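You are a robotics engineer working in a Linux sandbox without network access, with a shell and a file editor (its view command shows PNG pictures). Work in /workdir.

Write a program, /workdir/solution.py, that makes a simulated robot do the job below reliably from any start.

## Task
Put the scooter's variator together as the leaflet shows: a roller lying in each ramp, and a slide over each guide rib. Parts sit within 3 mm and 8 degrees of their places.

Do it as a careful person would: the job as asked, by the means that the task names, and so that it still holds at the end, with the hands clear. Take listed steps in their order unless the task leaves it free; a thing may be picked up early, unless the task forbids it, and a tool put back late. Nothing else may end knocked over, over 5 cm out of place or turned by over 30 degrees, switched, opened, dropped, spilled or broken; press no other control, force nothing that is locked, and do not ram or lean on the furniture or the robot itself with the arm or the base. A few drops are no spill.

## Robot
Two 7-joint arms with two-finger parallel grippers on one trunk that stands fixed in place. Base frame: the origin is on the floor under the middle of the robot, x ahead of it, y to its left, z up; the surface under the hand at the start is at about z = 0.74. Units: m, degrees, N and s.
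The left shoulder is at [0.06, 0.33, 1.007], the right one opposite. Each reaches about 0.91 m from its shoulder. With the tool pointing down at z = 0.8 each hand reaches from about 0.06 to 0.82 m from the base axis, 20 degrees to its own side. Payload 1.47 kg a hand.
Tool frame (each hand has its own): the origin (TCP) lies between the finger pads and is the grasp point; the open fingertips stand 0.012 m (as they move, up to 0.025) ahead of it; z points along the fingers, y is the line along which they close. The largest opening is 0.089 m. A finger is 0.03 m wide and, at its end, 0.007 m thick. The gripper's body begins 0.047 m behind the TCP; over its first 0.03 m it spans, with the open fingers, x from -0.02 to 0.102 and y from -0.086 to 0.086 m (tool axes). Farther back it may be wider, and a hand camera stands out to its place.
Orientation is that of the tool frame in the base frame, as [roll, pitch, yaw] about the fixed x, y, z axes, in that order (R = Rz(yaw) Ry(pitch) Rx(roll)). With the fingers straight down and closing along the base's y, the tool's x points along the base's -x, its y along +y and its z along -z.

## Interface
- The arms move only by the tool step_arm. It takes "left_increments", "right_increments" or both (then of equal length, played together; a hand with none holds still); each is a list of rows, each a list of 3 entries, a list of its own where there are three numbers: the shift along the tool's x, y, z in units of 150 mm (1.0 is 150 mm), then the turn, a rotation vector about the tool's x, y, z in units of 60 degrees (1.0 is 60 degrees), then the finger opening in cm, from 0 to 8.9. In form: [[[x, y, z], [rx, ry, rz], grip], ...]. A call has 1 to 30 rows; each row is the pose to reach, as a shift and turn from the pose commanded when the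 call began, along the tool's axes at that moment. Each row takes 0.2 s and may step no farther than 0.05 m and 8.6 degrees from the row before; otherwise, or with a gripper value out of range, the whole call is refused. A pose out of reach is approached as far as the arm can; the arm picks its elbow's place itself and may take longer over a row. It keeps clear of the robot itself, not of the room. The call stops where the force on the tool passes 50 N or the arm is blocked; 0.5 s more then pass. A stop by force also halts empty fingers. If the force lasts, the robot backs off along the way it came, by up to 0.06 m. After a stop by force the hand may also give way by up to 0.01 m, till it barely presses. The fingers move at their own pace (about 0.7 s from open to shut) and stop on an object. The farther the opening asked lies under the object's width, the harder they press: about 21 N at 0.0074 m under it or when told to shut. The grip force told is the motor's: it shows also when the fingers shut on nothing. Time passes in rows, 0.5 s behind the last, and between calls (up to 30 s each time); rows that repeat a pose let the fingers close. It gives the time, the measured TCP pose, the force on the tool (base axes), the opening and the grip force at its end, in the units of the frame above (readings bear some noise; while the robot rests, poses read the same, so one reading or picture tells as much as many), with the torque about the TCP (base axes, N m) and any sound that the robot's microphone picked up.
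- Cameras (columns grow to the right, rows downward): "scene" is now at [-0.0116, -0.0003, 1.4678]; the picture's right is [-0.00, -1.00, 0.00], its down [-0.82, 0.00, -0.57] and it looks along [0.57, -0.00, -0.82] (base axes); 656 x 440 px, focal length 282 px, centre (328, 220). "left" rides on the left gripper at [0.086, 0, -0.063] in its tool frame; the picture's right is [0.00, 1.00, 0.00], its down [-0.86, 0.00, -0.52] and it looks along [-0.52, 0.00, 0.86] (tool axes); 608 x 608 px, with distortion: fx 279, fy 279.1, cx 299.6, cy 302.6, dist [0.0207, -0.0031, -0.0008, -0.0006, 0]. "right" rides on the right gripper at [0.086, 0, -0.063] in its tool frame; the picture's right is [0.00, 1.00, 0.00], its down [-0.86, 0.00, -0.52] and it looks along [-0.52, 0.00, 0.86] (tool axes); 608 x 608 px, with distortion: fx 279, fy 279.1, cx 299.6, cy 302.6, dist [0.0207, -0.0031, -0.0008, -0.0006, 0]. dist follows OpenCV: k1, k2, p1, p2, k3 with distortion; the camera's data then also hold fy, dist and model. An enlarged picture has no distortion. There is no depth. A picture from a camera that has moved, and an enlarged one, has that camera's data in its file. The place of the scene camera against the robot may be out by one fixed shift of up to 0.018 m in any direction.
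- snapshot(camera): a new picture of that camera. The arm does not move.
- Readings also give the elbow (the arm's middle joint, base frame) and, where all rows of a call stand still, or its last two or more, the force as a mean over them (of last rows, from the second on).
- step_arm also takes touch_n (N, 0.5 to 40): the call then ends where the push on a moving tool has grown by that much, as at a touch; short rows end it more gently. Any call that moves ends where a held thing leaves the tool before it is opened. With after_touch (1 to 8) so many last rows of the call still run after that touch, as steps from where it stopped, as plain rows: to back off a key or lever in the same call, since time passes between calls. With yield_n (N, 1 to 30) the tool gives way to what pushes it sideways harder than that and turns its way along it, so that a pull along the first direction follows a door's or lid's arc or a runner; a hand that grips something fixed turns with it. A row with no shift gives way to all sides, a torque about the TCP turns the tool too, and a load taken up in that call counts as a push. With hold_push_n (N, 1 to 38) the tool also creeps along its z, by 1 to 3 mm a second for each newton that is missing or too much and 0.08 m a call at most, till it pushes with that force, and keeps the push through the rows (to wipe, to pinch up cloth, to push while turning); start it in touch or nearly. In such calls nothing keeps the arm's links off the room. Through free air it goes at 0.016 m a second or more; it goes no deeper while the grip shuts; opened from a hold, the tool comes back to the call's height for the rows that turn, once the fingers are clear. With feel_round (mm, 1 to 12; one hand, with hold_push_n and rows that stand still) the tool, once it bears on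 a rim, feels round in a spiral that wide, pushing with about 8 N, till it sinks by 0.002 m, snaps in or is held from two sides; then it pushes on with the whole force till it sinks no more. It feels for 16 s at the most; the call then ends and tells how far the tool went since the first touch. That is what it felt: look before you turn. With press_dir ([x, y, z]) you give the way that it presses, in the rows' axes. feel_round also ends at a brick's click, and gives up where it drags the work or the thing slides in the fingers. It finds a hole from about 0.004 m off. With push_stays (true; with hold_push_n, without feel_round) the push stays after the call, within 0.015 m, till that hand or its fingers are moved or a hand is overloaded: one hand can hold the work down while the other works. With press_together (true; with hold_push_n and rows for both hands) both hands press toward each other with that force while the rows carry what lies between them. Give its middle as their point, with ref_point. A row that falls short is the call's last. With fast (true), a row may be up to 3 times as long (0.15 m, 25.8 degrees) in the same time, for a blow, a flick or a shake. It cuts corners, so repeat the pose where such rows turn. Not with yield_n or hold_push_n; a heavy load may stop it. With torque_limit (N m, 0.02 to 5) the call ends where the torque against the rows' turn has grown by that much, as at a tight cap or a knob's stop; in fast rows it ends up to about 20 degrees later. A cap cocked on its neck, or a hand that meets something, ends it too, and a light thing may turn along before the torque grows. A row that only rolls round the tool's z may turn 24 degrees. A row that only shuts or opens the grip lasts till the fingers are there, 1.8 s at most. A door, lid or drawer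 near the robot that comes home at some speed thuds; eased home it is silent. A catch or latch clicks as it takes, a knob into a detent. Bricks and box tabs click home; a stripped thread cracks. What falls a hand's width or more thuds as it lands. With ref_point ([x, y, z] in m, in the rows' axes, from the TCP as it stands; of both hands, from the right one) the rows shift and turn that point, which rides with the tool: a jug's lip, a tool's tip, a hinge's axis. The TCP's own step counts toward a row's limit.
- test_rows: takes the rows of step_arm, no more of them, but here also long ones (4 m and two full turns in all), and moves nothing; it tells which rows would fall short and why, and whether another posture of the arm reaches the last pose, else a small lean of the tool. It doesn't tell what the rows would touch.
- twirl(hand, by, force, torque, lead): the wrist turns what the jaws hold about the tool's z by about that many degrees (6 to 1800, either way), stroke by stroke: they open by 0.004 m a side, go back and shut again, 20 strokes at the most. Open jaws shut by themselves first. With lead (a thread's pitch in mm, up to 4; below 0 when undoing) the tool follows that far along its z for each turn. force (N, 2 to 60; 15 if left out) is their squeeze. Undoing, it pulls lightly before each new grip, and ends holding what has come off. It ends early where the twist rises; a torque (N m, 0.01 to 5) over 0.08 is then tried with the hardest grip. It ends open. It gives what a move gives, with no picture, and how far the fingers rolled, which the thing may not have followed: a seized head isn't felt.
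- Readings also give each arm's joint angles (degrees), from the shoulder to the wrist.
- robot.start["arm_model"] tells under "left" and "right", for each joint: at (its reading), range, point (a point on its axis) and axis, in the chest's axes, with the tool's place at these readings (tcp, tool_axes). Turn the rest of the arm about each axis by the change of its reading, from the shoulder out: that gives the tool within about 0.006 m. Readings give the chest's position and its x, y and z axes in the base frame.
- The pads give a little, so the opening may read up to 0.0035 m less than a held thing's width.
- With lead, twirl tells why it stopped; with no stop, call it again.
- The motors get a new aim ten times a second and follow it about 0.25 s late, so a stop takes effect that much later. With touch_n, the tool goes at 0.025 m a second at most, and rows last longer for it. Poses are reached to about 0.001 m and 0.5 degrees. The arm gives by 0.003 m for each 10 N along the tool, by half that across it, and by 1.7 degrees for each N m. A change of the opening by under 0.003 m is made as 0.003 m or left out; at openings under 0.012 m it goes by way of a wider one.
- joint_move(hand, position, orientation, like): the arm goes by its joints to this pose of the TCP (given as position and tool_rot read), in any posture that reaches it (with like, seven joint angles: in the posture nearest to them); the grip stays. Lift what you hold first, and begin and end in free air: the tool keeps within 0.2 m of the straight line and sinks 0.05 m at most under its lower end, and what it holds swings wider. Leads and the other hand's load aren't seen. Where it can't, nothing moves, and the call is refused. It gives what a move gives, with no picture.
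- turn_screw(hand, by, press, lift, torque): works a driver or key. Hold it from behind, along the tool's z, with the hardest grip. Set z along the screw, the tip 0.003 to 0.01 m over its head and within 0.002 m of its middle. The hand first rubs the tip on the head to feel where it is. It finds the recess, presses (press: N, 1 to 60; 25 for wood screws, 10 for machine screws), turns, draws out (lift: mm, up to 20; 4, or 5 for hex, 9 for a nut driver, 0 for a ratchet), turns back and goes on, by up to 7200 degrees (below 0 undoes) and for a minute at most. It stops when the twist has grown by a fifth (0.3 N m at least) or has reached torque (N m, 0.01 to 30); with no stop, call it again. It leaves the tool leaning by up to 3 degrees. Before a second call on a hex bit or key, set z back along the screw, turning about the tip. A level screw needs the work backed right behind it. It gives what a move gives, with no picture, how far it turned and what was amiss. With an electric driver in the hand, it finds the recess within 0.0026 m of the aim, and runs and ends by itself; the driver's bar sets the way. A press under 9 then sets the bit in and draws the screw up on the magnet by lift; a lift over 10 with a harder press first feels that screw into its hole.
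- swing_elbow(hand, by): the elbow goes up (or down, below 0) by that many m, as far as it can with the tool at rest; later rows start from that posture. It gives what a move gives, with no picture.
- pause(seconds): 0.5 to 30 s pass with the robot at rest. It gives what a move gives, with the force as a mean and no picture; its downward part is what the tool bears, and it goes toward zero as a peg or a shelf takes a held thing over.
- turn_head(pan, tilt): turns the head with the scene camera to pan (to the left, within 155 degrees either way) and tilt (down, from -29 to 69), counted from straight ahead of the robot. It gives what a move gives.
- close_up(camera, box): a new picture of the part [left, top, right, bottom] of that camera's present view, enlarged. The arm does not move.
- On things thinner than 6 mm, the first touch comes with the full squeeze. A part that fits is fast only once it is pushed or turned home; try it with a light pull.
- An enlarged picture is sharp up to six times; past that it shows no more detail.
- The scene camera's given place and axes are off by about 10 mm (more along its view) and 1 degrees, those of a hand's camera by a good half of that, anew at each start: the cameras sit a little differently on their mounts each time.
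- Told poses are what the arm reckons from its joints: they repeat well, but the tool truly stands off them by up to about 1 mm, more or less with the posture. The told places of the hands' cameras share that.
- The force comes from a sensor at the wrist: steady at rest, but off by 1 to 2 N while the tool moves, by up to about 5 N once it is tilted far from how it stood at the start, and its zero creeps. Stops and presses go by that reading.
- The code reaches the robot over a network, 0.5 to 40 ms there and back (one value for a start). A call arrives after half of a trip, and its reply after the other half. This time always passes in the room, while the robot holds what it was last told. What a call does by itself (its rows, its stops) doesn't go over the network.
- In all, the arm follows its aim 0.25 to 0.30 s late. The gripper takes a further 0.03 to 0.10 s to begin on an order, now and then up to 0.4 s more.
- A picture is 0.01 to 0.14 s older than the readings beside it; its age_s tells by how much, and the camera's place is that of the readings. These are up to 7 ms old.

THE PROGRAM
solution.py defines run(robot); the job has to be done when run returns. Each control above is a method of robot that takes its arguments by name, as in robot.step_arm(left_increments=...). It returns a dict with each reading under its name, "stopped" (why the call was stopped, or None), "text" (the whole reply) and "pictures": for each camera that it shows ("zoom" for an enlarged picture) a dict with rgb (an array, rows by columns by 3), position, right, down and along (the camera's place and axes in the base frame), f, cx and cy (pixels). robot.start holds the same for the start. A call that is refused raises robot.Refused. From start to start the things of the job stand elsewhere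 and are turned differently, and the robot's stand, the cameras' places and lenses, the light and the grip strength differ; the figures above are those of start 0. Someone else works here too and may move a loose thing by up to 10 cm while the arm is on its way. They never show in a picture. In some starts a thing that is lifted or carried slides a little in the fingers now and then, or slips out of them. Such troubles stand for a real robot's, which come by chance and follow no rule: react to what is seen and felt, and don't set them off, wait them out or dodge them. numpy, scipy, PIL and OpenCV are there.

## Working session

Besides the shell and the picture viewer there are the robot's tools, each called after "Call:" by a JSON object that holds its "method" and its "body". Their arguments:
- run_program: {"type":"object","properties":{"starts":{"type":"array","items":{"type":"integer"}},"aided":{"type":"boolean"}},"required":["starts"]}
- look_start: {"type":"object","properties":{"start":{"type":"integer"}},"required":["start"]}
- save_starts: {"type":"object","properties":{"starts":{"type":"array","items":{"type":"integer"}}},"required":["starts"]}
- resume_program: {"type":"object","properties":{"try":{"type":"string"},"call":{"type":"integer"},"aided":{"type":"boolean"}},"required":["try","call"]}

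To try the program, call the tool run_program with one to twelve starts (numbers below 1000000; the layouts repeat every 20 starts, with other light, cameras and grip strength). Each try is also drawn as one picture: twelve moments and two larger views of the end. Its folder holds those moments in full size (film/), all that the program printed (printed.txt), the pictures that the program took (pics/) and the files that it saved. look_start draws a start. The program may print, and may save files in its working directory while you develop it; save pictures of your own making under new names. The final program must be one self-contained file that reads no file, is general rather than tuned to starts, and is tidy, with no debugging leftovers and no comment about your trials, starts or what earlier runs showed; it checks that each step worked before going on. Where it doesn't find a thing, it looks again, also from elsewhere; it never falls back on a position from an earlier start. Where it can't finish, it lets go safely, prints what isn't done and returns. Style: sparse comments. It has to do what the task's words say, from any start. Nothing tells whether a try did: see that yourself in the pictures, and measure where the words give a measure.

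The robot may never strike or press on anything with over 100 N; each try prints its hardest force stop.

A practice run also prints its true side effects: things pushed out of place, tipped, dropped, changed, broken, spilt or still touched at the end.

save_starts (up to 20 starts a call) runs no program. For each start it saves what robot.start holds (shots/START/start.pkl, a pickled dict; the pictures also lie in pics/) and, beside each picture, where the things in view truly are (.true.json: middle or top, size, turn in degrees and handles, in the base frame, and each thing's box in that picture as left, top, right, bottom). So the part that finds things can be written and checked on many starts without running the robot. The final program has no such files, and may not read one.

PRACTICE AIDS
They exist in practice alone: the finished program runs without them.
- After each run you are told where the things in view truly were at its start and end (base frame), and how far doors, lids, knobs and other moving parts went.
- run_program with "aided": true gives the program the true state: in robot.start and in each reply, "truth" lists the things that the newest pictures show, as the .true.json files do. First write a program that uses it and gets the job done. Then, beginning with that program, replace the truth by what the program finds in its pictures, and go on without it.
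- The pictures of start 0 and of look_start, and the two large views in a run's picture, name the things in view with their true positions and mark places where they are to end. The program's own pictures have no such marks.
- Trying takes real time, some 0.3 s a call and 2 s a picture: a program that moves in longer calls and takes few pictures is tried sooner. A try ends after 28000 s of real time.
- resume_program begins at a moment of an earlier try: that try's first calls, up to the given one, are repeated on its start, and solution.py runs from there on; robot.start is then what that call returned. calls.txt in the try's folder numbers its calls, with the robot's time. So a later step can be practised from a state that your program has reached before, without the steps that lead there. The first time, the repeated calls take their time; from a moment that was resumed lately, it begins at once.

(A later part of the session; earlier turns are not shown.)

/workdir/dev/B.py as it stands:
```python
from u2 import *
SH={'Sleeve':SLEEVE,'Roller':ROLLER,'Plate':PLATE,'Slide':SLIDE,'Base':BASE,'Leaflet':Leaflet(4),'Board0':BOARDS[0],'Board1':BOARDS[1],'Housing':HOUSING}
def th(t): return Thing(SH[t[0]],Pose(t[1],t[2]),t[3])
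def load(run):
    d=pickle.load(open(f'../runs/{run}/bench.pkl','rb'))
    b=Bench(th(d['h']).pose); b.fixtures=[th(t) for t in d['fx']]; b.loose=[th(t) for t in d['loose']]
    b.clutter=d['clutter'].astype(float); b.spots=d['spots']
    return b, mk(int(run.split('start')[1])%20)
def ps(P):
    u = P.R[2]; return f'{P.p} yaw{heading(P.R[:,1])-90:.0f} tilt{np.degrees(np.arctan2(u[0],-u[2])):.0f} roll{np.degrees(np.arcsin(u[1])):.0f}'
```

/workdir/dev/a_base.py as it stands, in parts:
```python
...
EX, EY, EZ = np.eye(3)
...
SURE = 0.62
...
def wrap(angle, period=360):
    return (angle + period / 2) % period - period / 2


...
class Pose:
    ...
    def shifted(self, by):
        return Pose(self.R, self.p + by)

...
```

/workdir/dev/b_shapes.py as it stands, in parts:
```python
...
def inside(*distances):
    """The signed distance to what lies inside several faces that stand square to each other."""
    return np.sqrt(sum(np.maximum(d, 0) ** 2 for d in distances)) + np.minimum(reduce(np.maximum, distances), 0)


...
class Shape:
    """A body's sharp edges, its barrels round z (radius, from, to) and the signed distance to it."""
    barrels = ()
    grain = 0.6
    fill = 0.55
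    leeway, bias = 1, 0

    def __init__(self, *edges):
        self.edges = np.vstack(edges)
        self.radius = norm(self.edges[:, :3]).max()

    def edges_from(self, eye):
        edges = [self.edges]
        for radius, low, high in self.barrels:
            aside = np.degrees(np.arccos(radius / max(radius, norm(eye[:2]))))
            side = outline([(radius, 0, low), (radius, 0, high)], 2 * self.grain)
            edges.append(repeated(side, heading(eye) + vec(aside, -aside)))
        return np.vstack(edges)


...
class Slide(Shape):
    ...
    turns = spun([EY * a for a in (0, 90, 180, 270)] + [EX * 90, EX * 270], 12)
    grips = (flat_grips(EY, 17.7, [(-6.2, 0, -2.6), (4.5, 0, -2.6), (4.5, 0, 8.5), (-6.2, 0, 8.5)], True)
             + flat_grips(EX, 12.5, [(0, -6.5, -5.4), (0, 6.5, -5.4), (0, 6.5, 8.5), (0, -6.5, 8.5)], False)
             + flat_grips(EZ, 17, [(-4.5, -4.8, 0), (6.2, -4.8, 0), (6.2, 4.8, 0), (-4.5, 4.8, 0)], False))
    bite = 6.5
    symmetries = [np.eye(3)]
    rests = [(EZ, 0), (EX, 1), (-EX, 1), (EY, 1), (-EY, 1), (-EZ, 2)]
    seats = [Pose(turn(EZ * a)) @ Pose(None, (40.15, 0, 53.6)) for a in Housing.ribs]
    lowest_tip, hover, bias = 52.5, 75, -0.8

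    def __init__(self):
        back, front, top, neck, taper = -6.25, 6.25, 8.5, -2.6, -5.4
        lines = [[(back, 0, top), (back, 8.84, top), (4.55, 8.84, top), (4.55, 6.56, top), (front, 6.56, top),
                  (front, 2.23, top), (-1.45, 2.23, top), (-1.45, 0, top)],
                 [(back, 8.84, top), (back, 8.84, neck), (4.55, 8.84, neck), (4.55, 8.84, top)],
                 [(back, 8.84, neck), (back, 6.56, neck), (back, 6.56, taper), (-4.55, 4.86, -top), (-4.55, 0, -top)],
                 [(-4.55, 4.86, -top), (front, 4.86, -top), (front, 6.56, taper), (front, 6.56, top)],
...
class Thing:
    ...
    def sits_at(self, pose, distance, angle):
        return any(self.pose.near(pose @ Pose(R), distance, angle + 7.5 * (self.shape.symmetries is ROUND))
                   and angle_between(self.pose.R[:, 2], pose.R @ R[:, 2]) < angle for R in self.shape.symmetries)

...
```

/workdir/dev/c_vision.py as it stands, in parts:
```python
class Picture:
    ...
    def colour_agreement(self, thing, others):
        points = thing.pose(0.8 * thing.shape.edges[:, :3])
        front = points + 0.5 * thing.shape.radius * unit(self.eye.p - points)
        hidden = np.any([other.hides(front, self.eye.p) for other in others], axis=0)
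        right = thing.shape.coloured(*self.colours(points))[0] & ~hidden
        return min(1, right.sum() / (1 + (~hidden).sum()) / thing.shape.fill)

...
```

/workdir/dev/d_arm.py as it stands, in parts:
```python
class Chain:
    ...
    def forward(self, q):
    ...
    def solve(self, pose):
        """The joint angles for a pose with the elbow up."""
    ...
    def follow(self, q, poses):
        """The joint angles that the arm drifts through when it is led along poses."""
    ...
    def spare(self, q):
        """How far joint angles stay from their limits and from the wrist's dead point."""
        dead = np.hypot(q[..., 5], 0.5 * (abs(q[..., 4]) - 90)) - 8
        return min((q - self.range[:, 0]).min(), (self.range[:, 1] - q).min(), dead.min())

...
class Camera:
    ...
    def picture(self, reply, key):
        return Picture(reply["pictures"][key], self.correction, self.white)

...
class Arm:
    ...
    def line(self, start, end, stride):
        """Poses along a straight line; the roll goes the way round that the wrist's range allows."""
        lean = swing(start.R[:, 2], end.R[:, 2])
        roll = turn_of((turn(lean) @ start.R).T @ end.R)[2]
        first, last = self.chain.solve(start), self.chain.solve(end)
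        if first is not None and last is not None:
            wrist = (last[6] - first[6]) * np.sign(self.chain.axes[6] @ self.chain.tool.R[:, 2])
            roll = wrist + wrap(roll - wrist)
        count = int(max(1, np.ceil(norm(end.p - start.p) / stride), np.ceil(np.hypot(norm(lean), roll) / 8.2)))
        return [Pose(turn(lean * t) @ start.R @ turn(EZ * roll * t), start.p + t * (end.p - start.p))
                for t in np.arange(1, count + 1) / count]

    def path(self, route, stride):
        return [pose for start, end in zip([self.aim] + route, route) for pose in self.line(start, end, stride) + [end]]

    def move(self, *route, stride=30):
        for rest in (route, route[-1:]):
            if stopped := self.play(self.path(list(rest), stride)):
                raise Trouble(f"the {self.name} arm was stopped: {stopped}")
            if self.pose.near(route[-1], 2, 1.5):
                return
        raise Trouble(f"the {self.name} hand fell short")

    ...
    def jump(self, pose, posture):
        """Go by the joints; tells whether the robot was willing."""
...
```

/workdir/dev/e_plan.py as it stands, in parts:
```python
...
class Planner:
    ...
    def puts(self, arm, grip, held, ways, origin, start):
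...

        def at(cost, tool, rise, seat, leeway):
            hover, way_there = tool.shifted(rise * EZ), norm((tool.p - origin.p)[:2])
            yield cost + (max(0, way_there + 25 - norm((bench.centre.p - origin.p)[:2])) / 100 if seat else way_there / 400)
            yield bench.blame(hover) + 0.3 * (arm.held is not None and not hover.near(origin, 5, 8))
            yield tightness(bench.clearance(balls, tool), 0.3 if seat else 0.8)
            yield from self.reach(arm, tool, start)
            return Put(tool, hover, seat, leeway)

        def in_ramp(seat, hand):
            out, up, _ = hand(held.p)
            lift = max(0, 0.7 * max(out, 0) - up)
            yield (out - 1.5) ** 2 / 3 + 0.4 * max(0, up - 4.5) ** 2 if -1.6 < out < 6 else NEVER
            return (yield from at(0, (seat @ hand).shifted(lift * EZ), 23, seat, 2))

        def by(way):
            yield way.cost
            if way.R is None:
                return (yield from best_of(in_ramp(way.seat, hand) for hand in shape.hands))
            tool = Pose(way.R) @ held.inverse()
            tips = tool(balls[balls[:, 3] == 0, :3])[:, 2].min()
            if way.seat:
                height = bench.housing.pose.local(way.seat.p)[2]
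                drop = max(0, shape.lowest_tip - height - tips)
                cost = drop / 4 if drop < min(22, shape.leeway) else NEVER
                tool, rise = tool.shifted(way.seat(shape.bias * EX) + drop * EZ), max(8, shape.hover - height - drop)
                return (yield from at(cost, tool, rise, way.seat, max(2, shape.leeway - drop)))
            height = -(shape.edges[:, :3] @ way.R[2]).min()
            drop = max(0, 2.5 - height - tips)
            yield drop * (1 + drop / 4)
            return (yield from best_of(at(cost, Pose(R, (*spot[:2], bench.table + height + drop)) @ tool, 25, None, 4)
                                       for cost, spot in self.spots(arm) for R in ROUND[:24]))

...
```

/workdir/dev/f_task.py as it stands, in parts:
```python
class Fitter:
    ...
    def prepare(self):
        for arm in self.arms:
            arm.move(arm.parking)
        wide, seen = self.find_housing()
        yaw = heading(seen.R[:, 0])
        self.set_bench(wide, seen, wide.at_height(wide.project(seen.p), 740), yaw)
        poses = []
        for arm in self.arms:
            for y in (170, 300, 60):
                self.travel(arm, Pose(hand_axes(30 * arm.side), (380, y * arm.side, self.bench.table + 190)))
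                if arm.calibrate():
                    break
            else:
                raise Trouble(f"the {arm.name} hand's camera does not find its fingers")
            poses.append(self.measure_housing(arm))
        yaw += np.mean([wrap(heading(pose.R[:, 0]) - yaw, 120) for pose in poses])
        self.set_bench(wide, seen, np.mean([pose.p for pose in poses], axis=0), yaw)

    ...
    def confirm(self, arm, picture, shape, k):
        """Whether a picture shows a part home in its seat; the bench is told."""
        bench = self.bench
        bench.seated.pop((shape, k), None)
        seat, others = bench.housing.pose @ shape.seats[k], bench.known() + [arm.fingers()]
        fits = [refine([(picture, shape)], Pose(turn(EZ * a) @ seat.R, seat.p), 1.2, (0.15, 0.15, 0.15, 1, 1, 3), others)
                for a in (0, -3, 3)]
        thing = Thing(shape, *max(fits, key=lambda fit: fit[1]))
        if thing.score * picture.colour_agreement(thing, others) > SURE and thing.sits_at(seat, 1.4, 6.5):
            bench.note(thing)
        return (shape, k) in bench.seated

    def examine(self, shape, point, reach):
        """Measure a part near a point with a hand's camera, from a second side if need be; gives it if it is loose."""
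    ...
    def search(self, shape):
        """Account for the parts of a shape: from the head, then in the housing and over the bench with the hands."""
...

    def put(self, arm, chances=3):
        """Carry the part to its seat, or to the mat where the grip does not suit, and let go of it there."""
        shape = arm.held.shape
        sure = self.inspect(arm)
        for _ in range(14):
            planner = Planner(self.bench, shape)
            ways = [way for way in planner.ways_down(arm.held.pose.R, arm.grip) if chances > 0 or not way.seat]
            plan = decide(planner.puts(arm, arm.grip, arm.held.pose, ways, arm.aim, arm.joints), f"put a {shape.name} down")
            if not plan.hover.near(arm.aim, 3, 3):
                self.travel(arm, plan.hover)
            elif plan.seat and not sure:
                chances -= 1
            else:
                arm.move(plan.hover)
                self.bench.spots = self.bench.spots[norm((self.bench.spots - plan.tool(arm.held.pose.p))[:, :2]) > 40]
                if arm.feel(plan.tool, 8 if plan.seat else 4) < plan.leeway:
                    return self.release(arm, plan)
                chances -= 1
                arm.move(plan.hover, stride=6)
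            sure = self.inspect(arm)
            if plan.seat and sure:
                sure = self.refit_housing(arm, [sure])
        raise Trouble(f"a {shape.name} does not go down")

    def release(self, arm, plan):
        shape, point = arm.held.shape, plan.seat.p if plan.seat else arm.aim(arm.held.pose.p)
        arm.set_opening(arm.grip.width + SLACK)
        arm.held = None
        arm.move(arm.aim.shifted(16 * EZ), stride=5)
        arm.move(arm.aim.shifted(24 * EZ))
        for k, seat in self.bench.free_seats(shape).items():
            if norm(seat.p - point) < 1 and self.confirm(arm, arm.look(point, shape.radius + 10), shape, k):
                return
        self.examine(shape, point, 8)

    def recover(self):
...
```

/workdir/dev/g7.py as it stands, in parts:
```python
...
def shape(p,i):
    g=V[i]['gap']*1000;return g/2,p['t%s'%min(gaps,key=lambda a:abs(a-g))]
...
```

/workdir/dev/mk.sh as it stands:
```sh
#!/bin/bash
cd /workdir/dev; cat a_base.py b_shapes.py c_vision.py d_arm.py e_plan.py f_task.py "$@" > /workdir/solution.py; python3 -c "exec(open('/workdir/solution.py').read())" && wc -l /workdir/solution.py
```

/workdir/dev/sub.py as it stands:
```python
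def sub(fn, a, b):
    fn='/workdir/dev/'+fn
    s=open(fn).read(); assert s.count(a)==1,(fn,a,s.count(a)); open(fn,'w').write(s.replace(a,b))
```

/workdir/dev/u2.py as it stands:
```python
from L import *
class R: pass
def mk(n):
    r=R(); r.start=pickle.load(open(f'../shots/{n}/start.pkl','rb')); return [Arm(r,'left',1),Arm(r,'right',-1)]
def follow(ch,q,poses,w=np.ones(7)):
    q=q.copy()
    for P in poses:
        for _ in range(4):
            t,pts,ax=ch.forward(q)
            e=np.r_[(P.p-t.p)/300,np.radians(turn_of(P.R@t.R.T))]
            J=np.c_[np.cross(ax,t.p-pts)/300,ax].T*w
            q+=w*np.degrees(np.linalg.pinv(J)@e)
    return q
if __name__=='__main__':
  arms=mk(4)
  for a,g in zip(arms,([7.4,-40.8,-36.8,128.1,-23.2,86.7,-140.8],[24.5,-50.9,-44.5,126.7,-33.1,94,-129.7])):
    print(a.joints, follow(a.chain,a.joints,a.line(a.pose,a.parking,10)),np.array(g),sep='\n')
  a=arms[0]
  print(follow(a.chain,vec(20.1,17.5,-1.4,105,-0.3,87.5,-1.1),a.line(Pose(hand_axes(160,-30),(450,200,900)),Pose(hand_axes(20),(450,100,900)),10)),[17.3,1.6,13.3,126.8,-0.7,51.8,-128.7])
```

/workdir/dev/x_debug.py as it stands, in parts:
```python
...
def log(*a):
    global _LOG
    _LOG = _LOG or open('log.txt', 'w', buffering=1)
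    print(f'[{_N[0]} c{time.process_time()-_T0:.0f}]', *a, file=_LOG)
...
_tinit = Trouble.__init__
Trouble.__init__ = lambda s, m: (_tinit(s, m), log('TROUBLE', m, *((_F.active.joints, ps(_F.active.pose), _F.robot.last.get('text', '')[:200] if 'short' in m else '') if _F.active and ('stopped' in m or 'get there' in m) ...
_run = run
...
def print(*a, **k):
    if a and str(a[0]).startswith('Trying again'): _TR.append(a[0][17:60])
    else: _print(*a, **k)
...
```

```bash
cd /workdir/dev; cat > v3.py <<'E'
from B import *
for n in range(20):
    for a in mk(n):
        q=a.chain.follow(a.joints,a.path([a.parking],30)); 
        P=np.array([a.chain.forward(x)[0].p for x in np.linspace(a.joints,a.chain.solve(a.parking),30)])
        print(n,a.name,a.joints.round(),a.pose.p.round(),a.chain.spare(q).round(),'| jump xmax',P[:,0].max().round(),'zmin',P[:,2].min().round())
E
python3 - <<'E'
from sub import sub
sub('d_arm.py','''        if first is not None and last is not None:
            wrist =''','''        if first is not None and last is not None:
            if start is self.aim:
                first = self.joints + wrap(first - self.joints)
            wrist =''')
E
python3 v3.py; cd ..; for r in runs/01[2345]*; do grep -H "confirm" $r/log.txt; done | sed -E 's/.*runs\/([0-9a-z_]+)\/log.txt:\[([0-9]+).*confirm s([0-9.]+) c([0-9.]+).*/\1 \2 \3 \4/' | awk '$3*$4<0.62 && $3*$4>0.2' | sort -k3 -n | uniq | tr '\n' ';'
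```

```text
0 left [  51.   -9.  -22.  119.   -3.   70. -149.] [ 445.  128. 1010.] 30.0 | jump xmax 462.0 zmin 1010.0
0 right [  78.  -25.  -47.  124.  -19.   75. -141.] [ 426. -182. 1022.] 40.0 | jump xmax 435.0 zmin 1022.0
1 left [  27.   -7.    2.  114.    0.   73. -151.] [ 448.  115. 1030.] 27.0 | jump xmax 467.0 zmin 1029.0
1 right [  66.  -30.  -49.  124.  -23.   78. -154.] [ 444. -295. 1031.] 27.0 | jump xmax 444.0 zmin 1031.0
2 left [  73.  -48.  -37.  119.  -27.  101. -140.] [ 360.  290. 1120.] 40.0 | jump xmax 360.0 zmin 1062.0
2 right [  37.   -9.    3.  102.    0.   86. -140.] [ 388.  -50. 1113.] 37.0 | jump xmax 447.0 zmin 1062.0
3 left [  57.  -10.  -28.  118.   -5.   71. -149.] [ 443.  133. 1018.] 31.0 | jump xmax 460.0 zmin 1018.0
3 right [  61.  -31.  -23.  120.  -12.   89. -139.] [ 352. -172. 1108.] 40.0 | jump xmax 387.0 zmin 1062.0
4 left [  39.  -16.  -15.  120.   -4.   75. -154.] [ 428.  176. 1044.] 26.0 | jump xmax 439.0 zmin 1044.0
4 right [  60.  -24.  -22.  119.   -9.   83. -139.] [ 367. -135. 1084.] 40.0 | jump xmax 408.0 zmin 1062.0
5 left [  51.  -17.  -12.  116.   -4.   80. -141.] [ 379.   98. 1073.] 38.0 | jump xmax 426.0 zmin 1062.0
5 right [  74.  -43.  -40.  122.  -26.   94. -139.] [ 382. -261. 1093.] 41.0 | jump xmax 382.0 zmin 1062.0
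6 left [  39.  -17.  -15.  122.   -5.   74. -154.] [ 424.  184. 1038.] 25.0 | jump xmax 435.0 zmin 1038.0
6 right [  82.  -30.  -48.  121.  -22.   81. -138.] [ 422. -192. 1047.] 42.0 | jump xmax 428.0 zmin 1047.0
7 left [  82.  -34.  -47.  120.  -25.   86. -138.] [ 413.  210. 1068.] 43.0 | jump xmax 417.0 zmin 1062.0
7 right [  50.  -16.  -12.  112.   -3.   84. -141.] [ 379.  -98. 1100.] 38.0 | jump xmax 426.0 zmin 1062.0
8 left [  39.  -16.  -15.  125.   -4.   71. -154.] [ 427.  178. 1016.] 26.0 | jump xmax 439.0 zmin 1016.0
8 right [  76.  -41.  -42.  123.  -26.   90. -139.] [ 392. -246. 1077.] 41.0 | jump xmax 393.0 zmin 1062.0
9 left [-47. -21.  14. 113.   5.  87. 146.] [ 383.  514. 1113.] 38.0 | jump xmax 383.0 zmin 1062.0
9 right [  25.    8.   14.   84.   -2.   89. -141.] [ 462.  -16. 1114.] 36.0 | jump xmax 504.0 zmin 1062.0
10 left [  28.   -3.    4.  106.    0.   76. -148.] [ 455.   84. 1051.] 29.0 | jump xmax 479.0 zmin 1051.0
10 right [  64.  -40.  -50.  127.  -30.   83. -155.] [ 423. -346. 1030.] 26.0 | jump xmax 423.0 zmin 1029.0
11 left [  61.  -22.  -22.  119.   -8.   82. -138.] [ 372.  122. 1076.] 41.0 | jump xmax 414.0 zmin 1062.0
11 right [  64.  -28.  -24.  116.  -11.   90. -138.] [ 358. -157. 1116.] 41.0 | jump xmax 395.0 zmin 1062.0
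12 left [  82.  -43.  -47.  126.  -30.   87. -135.] [ 398.  237. 1046.] 44.0 | jump xmax 399.0 zmin 1046.0
12 right [  46.  -15.   -8.  112.   -2.   83. -141.] [ 381.  -91. 1091.] 37.0 | jump xmax 430.0 zmin 1061.0
13 left [  39.  -15.  -14.  122.   -4.   73. -153.] [ 430.  172. 1028.] 26.0 | jump xmax 442.0 zmin 1028.0
13 right [  62.  -34.  -24.  120.  -13.   92. -138.] [ 344. -190. 1119.] 41.0 | jump xmax 377.0 zmin 1062.0
14 left [  48.  -27.  -25.  125.  -12.   80. -153.] [ 400.  232. 1057.] 27.0 | jump xmax 406.0 zmin 1057.0
14 right [  30.    2.    5.  106.   -0.   72. -145.] [ 460.  -52. 1020.] 32.0 | jump xmax 492.0 zmin 1019.0
15 left [  53.  -29.  -18.  122.   -8.   86. -142.] [ 354.  166. 1091.] 37.0 | jump xmax 391.0 zmin 1062.0
15 right [  63.  -31.  -25.  120.  -12.   89. -138.] [ 352. -171. 1108.] 41.0 | jump xmax 387.0 zmin 1062.0
16 left [  53.  -22.  -16.  117.   -6.   84. -141.] [ 370.  127. 1092.] 38.0 | jump xmax 412.0 zmin 1061.0
16 right [  59.  -23.  -21.  117.   -8.   85. -139.] [ 368. -134. 1095.] 40.0 | jump xmax 409.0 zmin 1061.0
17 left [  85.  -36.  -48.  117.  -26.   88. -136.] [ 414.  208. 1081.] 44.0 | jump xmax 417.0 zmin 1062.0
17 right [  36.   -6.   -6.  115.   -1.   72. -150.] [ 449. -114. 1024.] 28.0 | jump xmax 468.0 zmin 1024.0
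18 left [  52.  -19.  -14.  113.   -4.   85. -141.] [ 375.  112. 1101.] 38.0 | jump xmax 420.0 zmin 1062.0
18 right [  82.  -28.  -47.  116.  -21.   84. -139.] [ 424. -187. 1073.] 41.0 | jump xmax 430.0 zmin 1062.0
19 left [  36.  -24.  -15.  119.   -6.   84. -157.] [ 404.  226. 1088.] 23.0 | jump xmax 411.0 zmin 1062.0
19 right [  59.  -23.  -20.  116.   -8.   86. -140.] [ 369. -131. 1098.] 40.0 | jump xmax 410.0 zmin 1062.0
013_start6 122 0.22 1.0;013_start6 85 0.25 1.0;013_start6 61 0.26 1.0;013_start6 38 0.29 1.0;014_start8 95 0.30 1.0;014_start8 44 0.40 1.0;013_start14 56 0.44 1.0;014_start8 324 0.50 1.0;014_start6 229 0.53 1.0;015_start7 186 0.53 1.0;014_start8 46 0.54 0.6;015_start7 183 0.57 1.0;015_start6 222 0.58 1.0;015_start11 244 0.60 1.0;014_start6 226 0.61 1.0;014_start8 327 0.61 1.0;014_start1 173 0.84 0.3;
```

```bash
cd /workdir; grep -h -B6 -A1 -E "feel left[1-9]" runs/01[45]*/log.txt | grep -A8 -B3 "put a slide" | cut -c1-150 | head -90
```

```text
[772 c948] feel left2.6 err[-0.3  0.3  2.6] F[0.4, 0.1, 0.3] q[  40.   40.   -0.   93.   -0.   48. -140.]
[774 c949] TROUBLE the right arm was stopped: the hand fell short [  40.    37.9    0.2   91.4   -0.4   50.5 -139.6] [528.3  64.6 802.7] yaw0 tilt-0 r
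--
[204 c98]   plan put a slide down cost0.5 0.0s [486.9 -73.7 818.9] yaw-90 tilt-0 roll-0 seatTrue clr2.7
[206 c98]     inspect s0.86 c1.0 d [-0.   0.1  0.1] [-0. -0.  0.]
[206 c98] inspect held [-0.1 -0.2 25.8]
[207 c99]     refit_h s0.87  d [-0.2  0.6 -0.1] [-0.1  0.   0. ]
[207 c99]   plan put a slide down cost0.0 0.0s [487.2 -73.4 818.5] yaw-90 tilt-0 roll-0 seatTrue clr2.6
[209 c99]   STOP stopped in row 9 (right hand): the force on the tool changed by as much as was asked; the commanded pose now lies on the row's line, 
[209 c99] feel left4.7 err[0.2 0.4 4.7] F[-0.3, -0.8, 1.9] q[ 22.  17.  10. 121.  -4.  42. -56.]
[211 c99]     inspect s0.84 c1.0 d [0.  0.1 0.1] [-0.  0.  0.]
--
[220 c101]     refit_h s0.83  d [-0.1  0.7 -0.1] [-0.1 -0.  -0.1]
[221 c103]     examine Slide [514.1 -94.1 757. ] up[0.01, -0.0, 1.0] yaw-75 s0.97 c1.0 d [-1.4  1.   2.1] 
[221 c125]   plan take a slide cost41.0 22.5s DRAG right [ 516.4 -102.8  789.7] yaw-75 tilt0 roll0 [ -0. -30.   0.] [ -0. -30.   0.]
[223 c126]     close_i s0.96 c1.0 d [-0.4  0.4 -0. ] [ 0.  -0.   0.1]
--
[318 c136]     inspect s0.73 c0.3 d [-0.1  0.1 -0.1] [0.2 0.3 0. ]
[318 c136] inspect held [-2.4  0.  26.6]
[319 c136]     refit_h s0.77  d [ 1.2 -0.3 -0.1] [-0.  -0.1  0.1]
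[319 c136]   plan put a slide down cost0.0 0.0s [606.2  82.4 819.8] yaw-210 tilt0 roll0 seatTrue clr3.8
[321 c136]   STOP stopped in row 10 (left hand): the force on the tool changed by as much as was asked; the commanded pose now lies on the row's line,
[321 c136] feel left4.7 err[-0.  -0.2  4.7] F[-0.3, 0.2, 1.5] q[17. 34.  9. 95. -6. 52. -1.]
[323 c137]     inspect s0.71 c0.3 d [ 0.1 -0.   0.1] [ 0.  -0.1  0. ]
[323 c137]     inspect s0.71 c0.3 d [ 0.1 -0.1  0.1] [ 0. -0.  0.]
[323 c137] inspect held [-2.3  0.  26.5]
[324 c138]     refit_h s0.82  d [ 1.2 -0.2 -0.4] [ 0.  -0.1  0.1]
[324 c138]   plan put a slide down cost0.0 0.0s [606.1  82.5 819.3] yaw-210 tilt0 roll0 seatTrue clr3.8
[326 c138] feel left2.7 err[-1.3  0.7  2.3] F[-2.7, 1.8, 3.5] q[16. 34. 10. 95. -6. 51. -2.]
[329 c138]     inspect s0.71 c0.2 d [-0.  0. -0.] [0. 0. 0.]
--
[348 c141] inspect held [-0.9 -0.1 27.3]
[348 c141]   plan put a slide down cost1.6 0.0s [667.2  80.5 819.6] yaw-150 tilt15 roll0 seatTrue clr1.5
[350 c141]     inspect s0.77 c0.5 d [0.2 0.  0.4] [-0.   0.1  0. ]
[350 c141] inspect held [-0.7 -0.  27. ]
[351 c142]     refit_h s0.81  d [ 0.9  0.4 -1.2] [ 0.  -0.  -0.2]
[351 c142]   plan put a slide down cost0.7 0.0s [666.8  81.1 818.6] yaw-150 tilt15 roll0 seatTrue clr1.3
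[353 c142] feel left2.6 err[0.7 0.6 2.4] F[-1.3, -0.3, 3.1] q[ 24.  53.  17.  68. -20.  47.  14.]
[356 c142]     inspect s0.80 c0.3 d [-0.  -0.  -0.1] [ 0.1 -0.   0. ]
```

```bash
cd /workdir; cat > sl.py <<'E'
import sys,re,glob,numpy as np
np.set_printoptions(precision=1,suppress=True)
out=[]
for d in sorted(sum((glob.glob(f'/workdir/runs/{a}*') for a in sys.argv[1:]),[])):
    H=None;P=None
    for l in open(d+'/log.txt'):
        if 'measure_housing' in l: H=np.array(re.search(r'housing \[(.*?)\]',l)[1].split(),float)
        if 'plan put' in l or 'plan take' in l:
            P=np.array(re.search(r's (?:\w+ )*\[(.*?)\]',l)[1].split(),float) if 'put a slide' in l and 'seatTrue' in l else None; pl=l
        if 'feel left' in l and P is not None:
            a=np.degrees(np.arctan2(*(P-H)[1::-1])); a=np.radians(round((a+90)/120)*120-90); u=np.array([np.cos(a),np.sin(a),0]); v=np.array([-u[1],u[0],0])
            e=np.array(re.search(r'err\[(.*?)\]',l)[1].split(),float); F=np.array(re.search(r'F\[(.*?)\]',l)[1].split(','),float)
            print(d[-12:],round(np.degrees(a)),re.search('tilt\S+',pl)[0],'e',np.array([e@u,e@v,e[2]]),'F',np.array([F@u,F@v,F[2]])); out.append([e@u,e@v,e[2]])
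print(np.mean(out,0),np.std(out,0))
E
python3 sl.py 014 015
```

```text
s/014_start1 150 tilt0 e [ 1.5 -0.2  0.1] F [ 1.6 -1.2  0.1]
s/014_start1 -90 tilt-0 e [-0.5 -0.5  0.1] F [0.  0.1 1. ]
s/014_start1 30 tilt-0 e [ 0.2  0.1 -0.1] F [0.3 0.2 0.9]
/014_start18 -90 tilt-0 e [ 0.2  0.3 -0. ] F [ 0.3 -0.2  0.6]
/014_start18 150 tilt0 e [ 0.  0. -0.] F [0.3 0.6 0.9]
/014_start18 30 tilt-0 e [ 0.4 -0.6  0.6] F [-0.2 -0.3  0.6]
s/014_start4 -90 tilt0 e [0.5 0.5 0.4] F [ 0.6 -1.   0.3]
s/014_start4 150 tilt-0 e [-0.2 -0.2  0.5] F [0.7 0.5 0.8]
s/014_start4 30 tilt0 e [ 0.8 -0.1  0.9] F [-0.5  2.9  2.9]
s/014_start6 150 tilt0 e [1.6 0.2 1. ] F [ 0.6 -0.4  0.9]
s/014_start6 -90 tilt-0 e [ 0.4 -0.7 -0. ] F [ 2.2 -0.4  0.7]
s/014_start8 150 tilt-0 e [ 0.5 -0.5  0.4] F [-0.6  0.4  0.3]
s/014_start8 30 tilt-0 e [0.3 0.2 0.2] F [ 0.2 -0.6  0.3]
s/014_start8 -90 tilt-0 e [-0.4  0.1  0.3] F [0.3 0.2 0.3]
/015_start11 150 tilt-0 e [ 0.1 -0.2  0.6] F [0.2 0.2 0.3]
/015_start11 -90 tilt0 e [-0.1  0.4  0.5] F [-0.1  0.1  0.3]
/015_start11 30 tilt-0 e [ 0.8 -0.   0.5] F [0.  0.1 0.6]
/015_start15 -90 tilt0 e [-0.4  0.4  0.3] F [-0.3 -0.1  1.3]
/015_start15 150 tilt0 e [ 0.6 -0.9 -0.4] F [ 2.9 -1.7  2.1]
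/015_start15 30 tilt-0 e [0.6 0.6 0.4] F [0.2 0.2 0.5]
s/015_start5 -90 tilt-0 e [-0.4  0.2  4.7] F [ 0.8 -0.3  1.9]
s/015_start5 -90 tilt-0 e [0.7 0.2 0.3] F [ 2.4 -0.4  1.2]
s/015_start5 30 tilt0 e [-0.  -0.1 -0.2] F [-0.2 -0.6  1.3]
s/015_start5 150 tilt1 e [0.4 0.2 0.2] F [-0.1  0.8  1.1]
s/015_start6 -90 tilt-0 e [ 0.7 -0.9  0.6] F [ 0.1 -0.   0.2]
s/015_start6 150 tilt0 e [-0.1  0.2  4.7] F [ 0.4 -0.   1.5]
s/015_start6 150 tilt0 e [1.5 0.  2.3] F [ 3.2 -0.2  3.5]
s/015_start6 150 tilt0 e [ 1.7 -0.1 -0.1] F [1.7 0.5 0.4]
s/015_start6 30 tilt15 e [0.9 0.2 2.4] F [-1.3  0.4  3.1]
s/015_start6 30 tilt15 e [0.1 0.3 1.7] F [-0.2  0.3  2.8]
s/015_start7 -90 tilt0 e [-0.1 -0.3  0.3] F [-0.  -0.2  0.3]
s/015_start7 150 tilt-0 e [ 0.2 -0.3 -0. ] F [ 0.4 -0.1  0.7]
s/015_start7 30 tilt-0 e [0.1 0.3 0.1] F [-0.1  0.5  0.4]
[ 0.4 -0.   0.7] [0.6 0.4 1.2]/workdir/sl.py:13: SyntaxWarning: invalid escape sequence '\S'
  print(d[-12:],round(np.degrees(a)),re.search('tilt\S+',pl)[0],'e',np.array([e@u,e@v,e[2]]),'F',np.array([F@u,F@v,F[2]])); out.append([e@u,e@v,e[2]])
```

```bash
cd /workdir; grep -E "^\[(4[0-9]|9[4-9]|32[3-9]|33[0-2]) " runs/014_start8/log.txt | grep -vE "plan|set_open" | cut -c1-150; grep -E "^\[(17[3-7]) " runs/014_start1/log.txt | cut -c1-150;  grep -E "^\[(5[6-9]) " runs/013_start14/log.txt | cut -c1-150
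```

```text
[41 c35]     examine Sleeve [ 824.8 -452.6  748.4] up[-0.02, 0.94, 0.35] yaw-177 s0.52 c1.0 d [10.   8.2 -7.3] 
[42 c36] scan Plate [ 527. -426.  742.] 0.89; Slide [ 567. -206.  756.] 0.87; Slide [444. -68. 748.] 0.85; Roller [743.  20. 748.] 0.84; Roller [591. 
[44 c37]     refit_h s0.81  d [0.6 0.  0.1] [ 0.  -0.1  0. ]
[44 c37]     confirm s0.40 c1.0 d [ 0. -0. -0.] [0.1 0.1 0. ]
[44 c41] scan_housing seated 0
[46 c41]     refit_h s0.81  d [0.3 0.3 0.2] [0.1 0.  0. ]
[46 c41]     confirm s0.54 c0.6 d [-0. -0. -0.] [ 0. -0. -0.]
[46 c45] scan_housing seated 0
[48 c48] scan Plate [ 527. -426.  742.] 0.89; Slide [ 567. -206.  756.] 0.87; Slide [444. -68. 748.] 0.85; Roller [591. 245. 748.] 0.83; Roller [430. 
[95 c108]     refit_h s0.78  d [0.4 0.1 0.3] [ 0.  -0.1 -0.1]
[95 c108]     confirm s0.30 c1.0 d [-0.  0.  0.] [ 0.  -0.1  0. ]
[95 c112] scan_housing seated 0
[97 c120] scan Plate [ 527. -426.  742.] 0.89; Slide [444. -68. 748.] 0.87; Slide [ 567. -206.  756.] 0.86; Roller [591. 245. 748.] 0.82; Roller [430.
[99 c126] scan Plate [ 527. -426.  742.] 0.89; Slide [ 567. -206.  756.] 0.86; Roller [591. 245. 748.] 0.82; Roller [636. 265. 748.] 0.76; Slide [ 604
[324 c187]     refit_h s0.80  d [0.7 0.1 0.2] [-0.  -0.1 -0. ]
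[324 c187]     confirm s0.81 c1.0 d [0.1 0.4 0.4] [ 0.2  0.1 -0.4]
[324 c187] note Plate r0.46 a43.9 z51.38 zaxis-100.1/0.2 yaw-1.8 SEATED
[324 c187]     confirm s0.80 c1.0 d [0.2 0.2 0.1] [-0.3  0.7  0.6]
[324 c187] note Slide r40.13 a119.6 z53.72 zaxis-6.7/0.8 yaw120.4 SEATED
[324 c187]     confirm s0.75 c1.0 d [-0.1  0.3  0.2] [-0.9 -0.4 -0.4]
[324 c187] note Slide r40.20 a0.4 z53.83 zaxis79.7/0.9 yaw-0.2 SEATED
[324 c188]     confirm s0.50 c1.0 d [0.1 0.1 0. ] [-0.2 -0.1  0.9]
[326 c189]     refit_h s0.69  d [ 0.4  0.3 -0. ] [-0.  -0.1 -0. ]
[327 c189]     confirm s0.61 c1.0 d [0.  0.1 0.1] [-0.8 -0.2  0.6]
[327 c191]     examine Slide [ 637.1 -124.7  793.7] up[-0.01, -0.0, 1.0] yaw-90 s0.91 c1.0 d [-0.3  0.9  0.8] 
[327 c191] note Slide r39.47 a-119.9 z54.57 zaxis-38.0/0.1 yaw-120.0 SEATED
[173 c54]     confirm s0.84 c0.3 d [0. 0. 0.] [-0.4  0.4 -0. ]
[173 c56]     examine Sleeve [488.1 -36.2 768.6] up[-0.01, -0.01, 1.0] yaw-0 s0.90 c0.3 d [ 0.1 -0.1  0.3] 
[174 c57] scan Plate [ 541. -266.  758.] 0.88; Slide [341.  56. 748.] 0.84; Slide [ 274. -227.  748.] 0.80; Slide [ 480. -143.  748.] 0.86
[174 c58]   plan look there cost10.3 1.0s left [520.9 -63.8 919.4] yaw-220 tilt0 roll0
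[176 c59]     refit_h s0.87  d [ 0.6 -0.4 -0.9] [-0.  -0.   0.1]
[177 c59]     confirm s0.92 c1.0 d [0.  0.1 0. ] [-0.6 -0.1 -0. ]
[177 c59] note Sleeve r0.06 a58.6 z29.24 zaxis65.3/0.7 yaw3.0 SEATED
[177 c59]     confirm s0.76 c1.0 d [ 0.1 -0.2 -0. ] [ 0.1 -0.2  0.6]
[177 c59] note Roller r25.77 a90.1 z39.19 zaxis0.6/89.7 yaw90.6 SEATED
[177 c59]     confirm s0.84 c1.0 d [ 0.   0.2 -0. ] [-0.1 -0.1  0.3]
[177 c59] note Roller r25.79 a-150.1 z39.19 zaxis120.3/90.1 yaw-149.7 SEATED
[177 c59]     confirm s0.82 c1.0 d [0.1 0.  0. ] [-0.5  0.8  0.5]
[177 c59] note Roller r26.02 a-89.9 z39.22 zaxis-179.7/88.8 yaw-89.7 SEATED
[177 c59]     confirm s0.84 c1.0 d [ 0. -0.  0.] [ 0.   0.  -0.1]
[177 c59] note Roller r25.99 a150.0 z39.21 zaxis59.7/90.0 yaw149.7 SEATED
[177 c59]     confirm s0.87 c1.0 d [ 0.3 -0.1  0. ] [0.7 1.2 0.4]
[177 c59] note Roller r26.06 a29.2 z39.22 zaxis-59.6/91.3 yaw30.4 SEATED
[177 c59]     confirm s0.72 c1.0 d [ 0.  -0.2  0. ] [ 1.1 -0.  -1.8]
[177 c59] note Roller r26.02 a-30.5 z39.21 zaxis-119.3/91.8 yaw-29.3 SEATED
[177 c59]   plan look there cost6.6 0.0s right [ 523.9 -251.8  875.1] yaw-40 tilt0 roll0
[56 c49]     refit_h s0.84  d [-0.6  0.8 -0.8] [-0.   0.1 -0.1]
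[56 c49]     confirm s0.44 c1.0 d [-0. -0. -0.] [ 0.  -0.3  0. ]
[56 c53] scan_housing seated 0
[56 c53]   plan look there cost7.2 0.2s left [566.  139.2 936. ] yaw40 tilt30 roll0
[58 c54]     refit_h s0.84  d [-0.8  0.3 -0.3] [-0.   0.1 -0. ]
[58 c54]     confirm s0.56 c0.0 d [ 0.  0. -0.] [-0.  -0.1 -0. ]
[58 c58] scan_housing seated 0
[58 c58]   plan look there cost6.8 0.0s left [595.5  95.3 865.5] yaw60 tilt0 roll0
```

```bash
cd /workdir/dev; python3 - <<'E'
from sub import sub
sub('f_task.py','''            arm.move(arm.parking)
        wide''','''            if not arm.jump(arm.parking, arm.chain.solve(arm.parking)):
                arm.move(arm.parking)
        wide''')
sub('f_task.py','''        bench.seated.pop((shape, k), None)
        seat, others''','''        enough = 0.5 if bench.seated.pop((shape, k), None) else SURE
        seat, others''')
sub('f_task.py','''        if thing.score * picture.colour_agreement(thing, others) > SURE and thing.sits_at(seat, 1.4, 6.5):''',
'''        if thing.score * max(0.75, picture.colour_agreement(thing, others)) > enough and thing.sits_at(seat, 1.4, 6.5):''')
sub('f_task.py','8 if plan.seat else 4','10 if plan.seat else 4')
sub('f_task.py','def put(self, arm, chances=3)','def put(self, arm, chances=4)')
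sub('f_task.py','for _ in range(14):\n            planner','for _ in range(16):\n            planner')
sub('f_task.py','''                return
        self.examine(shape, point, 8)''','''                return
        self.examine(shape, point, 8 if plan.seat else 14)''')
sub('e_plan.py','''        def at(cost, tool, rise, seat, leeway):
            hover, way_there = tool.shifted(rise * EZ),''','''        def at(cost, tool, rise, seat, leeway):
            hover, way_there = tool.shifted(rise),''')
sub('e_plan.py','shifted(lift * EZ), 23, seat, 2)','shifted(lift * EZ), 23 * EZ, seat, 2)')
sub('e_plan.py','''                tool, rise = tool.shifted(way.seat(shape.bias * EX) + drop * EZ), max(8, shape.hover - height - drop)
                return (yield from at(cost, tool, rise, way.seat, max(2, shape.leeway - drop)))''',
'''                rise = max(8, shape.hover - height - drop) * EZ + shape.slant * way.seat.R[:, 0]
                return (yield from at(cost, tool.shifted(way.seat.p + drop * EZ), rise, way.seat, max(2, shape.leeway - drop)))''')
sub('e_plan.py','@ tool, 25, None, 4)','@ tool, 25 * EZ, None, 4)')
sub('b_shapes.py','leeway, bias = 1, 0','leeway, slant = 1, 0')
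sub('b_shapes.py','''    lowest_tip, hover, bias = 52.5, 75, -0.8''','''    # The back of the slot has no chamfer, so the slide comes down onto its rib from a little inside.
    lowest_tip, hover, leeway, slant = 52.5, 75, 2.8, -1.1''')
sub('x_debug.py',"('stopped' in m or 'get there' in m)","('stopped' in m or 'get there' in m or 'short' in m)")
E
./mk.sh x_debug.py; grep -B6 -A3 TROUBLE ../runs/015_start15/log.txt | cut -c1-170
```

```text
1805 /workdir/solution.py
[126 c68]     inspect s0.89 c1.0 d [ 0.  0. -0.] [ 0. -0.  0.]
[126 c68] inspect held [-5.8 -0.  24.9]
[126 c68]   plan put a roller down cost20.4 0.0s [284.5 261.8 766.8] yaw-150 tilt60 roll0 seatFalse clr3.4
[128 c68] feel left0.0 err[0.1 0.4 0.5] F[0.7, -0.5, -0.6] q[ 102.   44.  -27.  108. -101.   30.  150.]
[129 c68] set_opening 20.4 gap20.7 F[0.7, -0.5, -0.4] sq0.0
[131 c68]   plan look there cost6.0 0.2s left [347.3 231.9 851.5] yaw-220 tilt-20 roll0
[136 c69] TROUBLE the right hand fell short
[146 c87] survey 
   Leaflet [615.  -16.8 741. ] up[0.85, 0.0, 0.52] yaw5 s0.00
   Base [486.6 -35.  739. ] up[0.0, -0.0, 1.0] yaw90 s0.00
```

```bash
cd /workdir; ls runs/015_start15 | grep -v jpg; sed -n '128,142p' runs/015_start15/calls.txt | cut -c1-260
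```

```text
bench.pkl
calls.txt
film
film.png
log.txt
pics
printed.txt
solution.py
128 279.6 s step_arm
129 280.9 s step_arm
130 282.6 s step_arm
131 283.8 s step_arm
132 287.6 s step_arm
133 289.1 s step_arm
134 294.0 s step_arm
135 296.0 s step_arm
136 296.8 s step_arm
137 298.6 s step_arm
138 302.2 s joint_move
139 303.7 s step_arm
140 303.7 s snapshot
141 307.2 s close_up
142 307.3 s close_up
```

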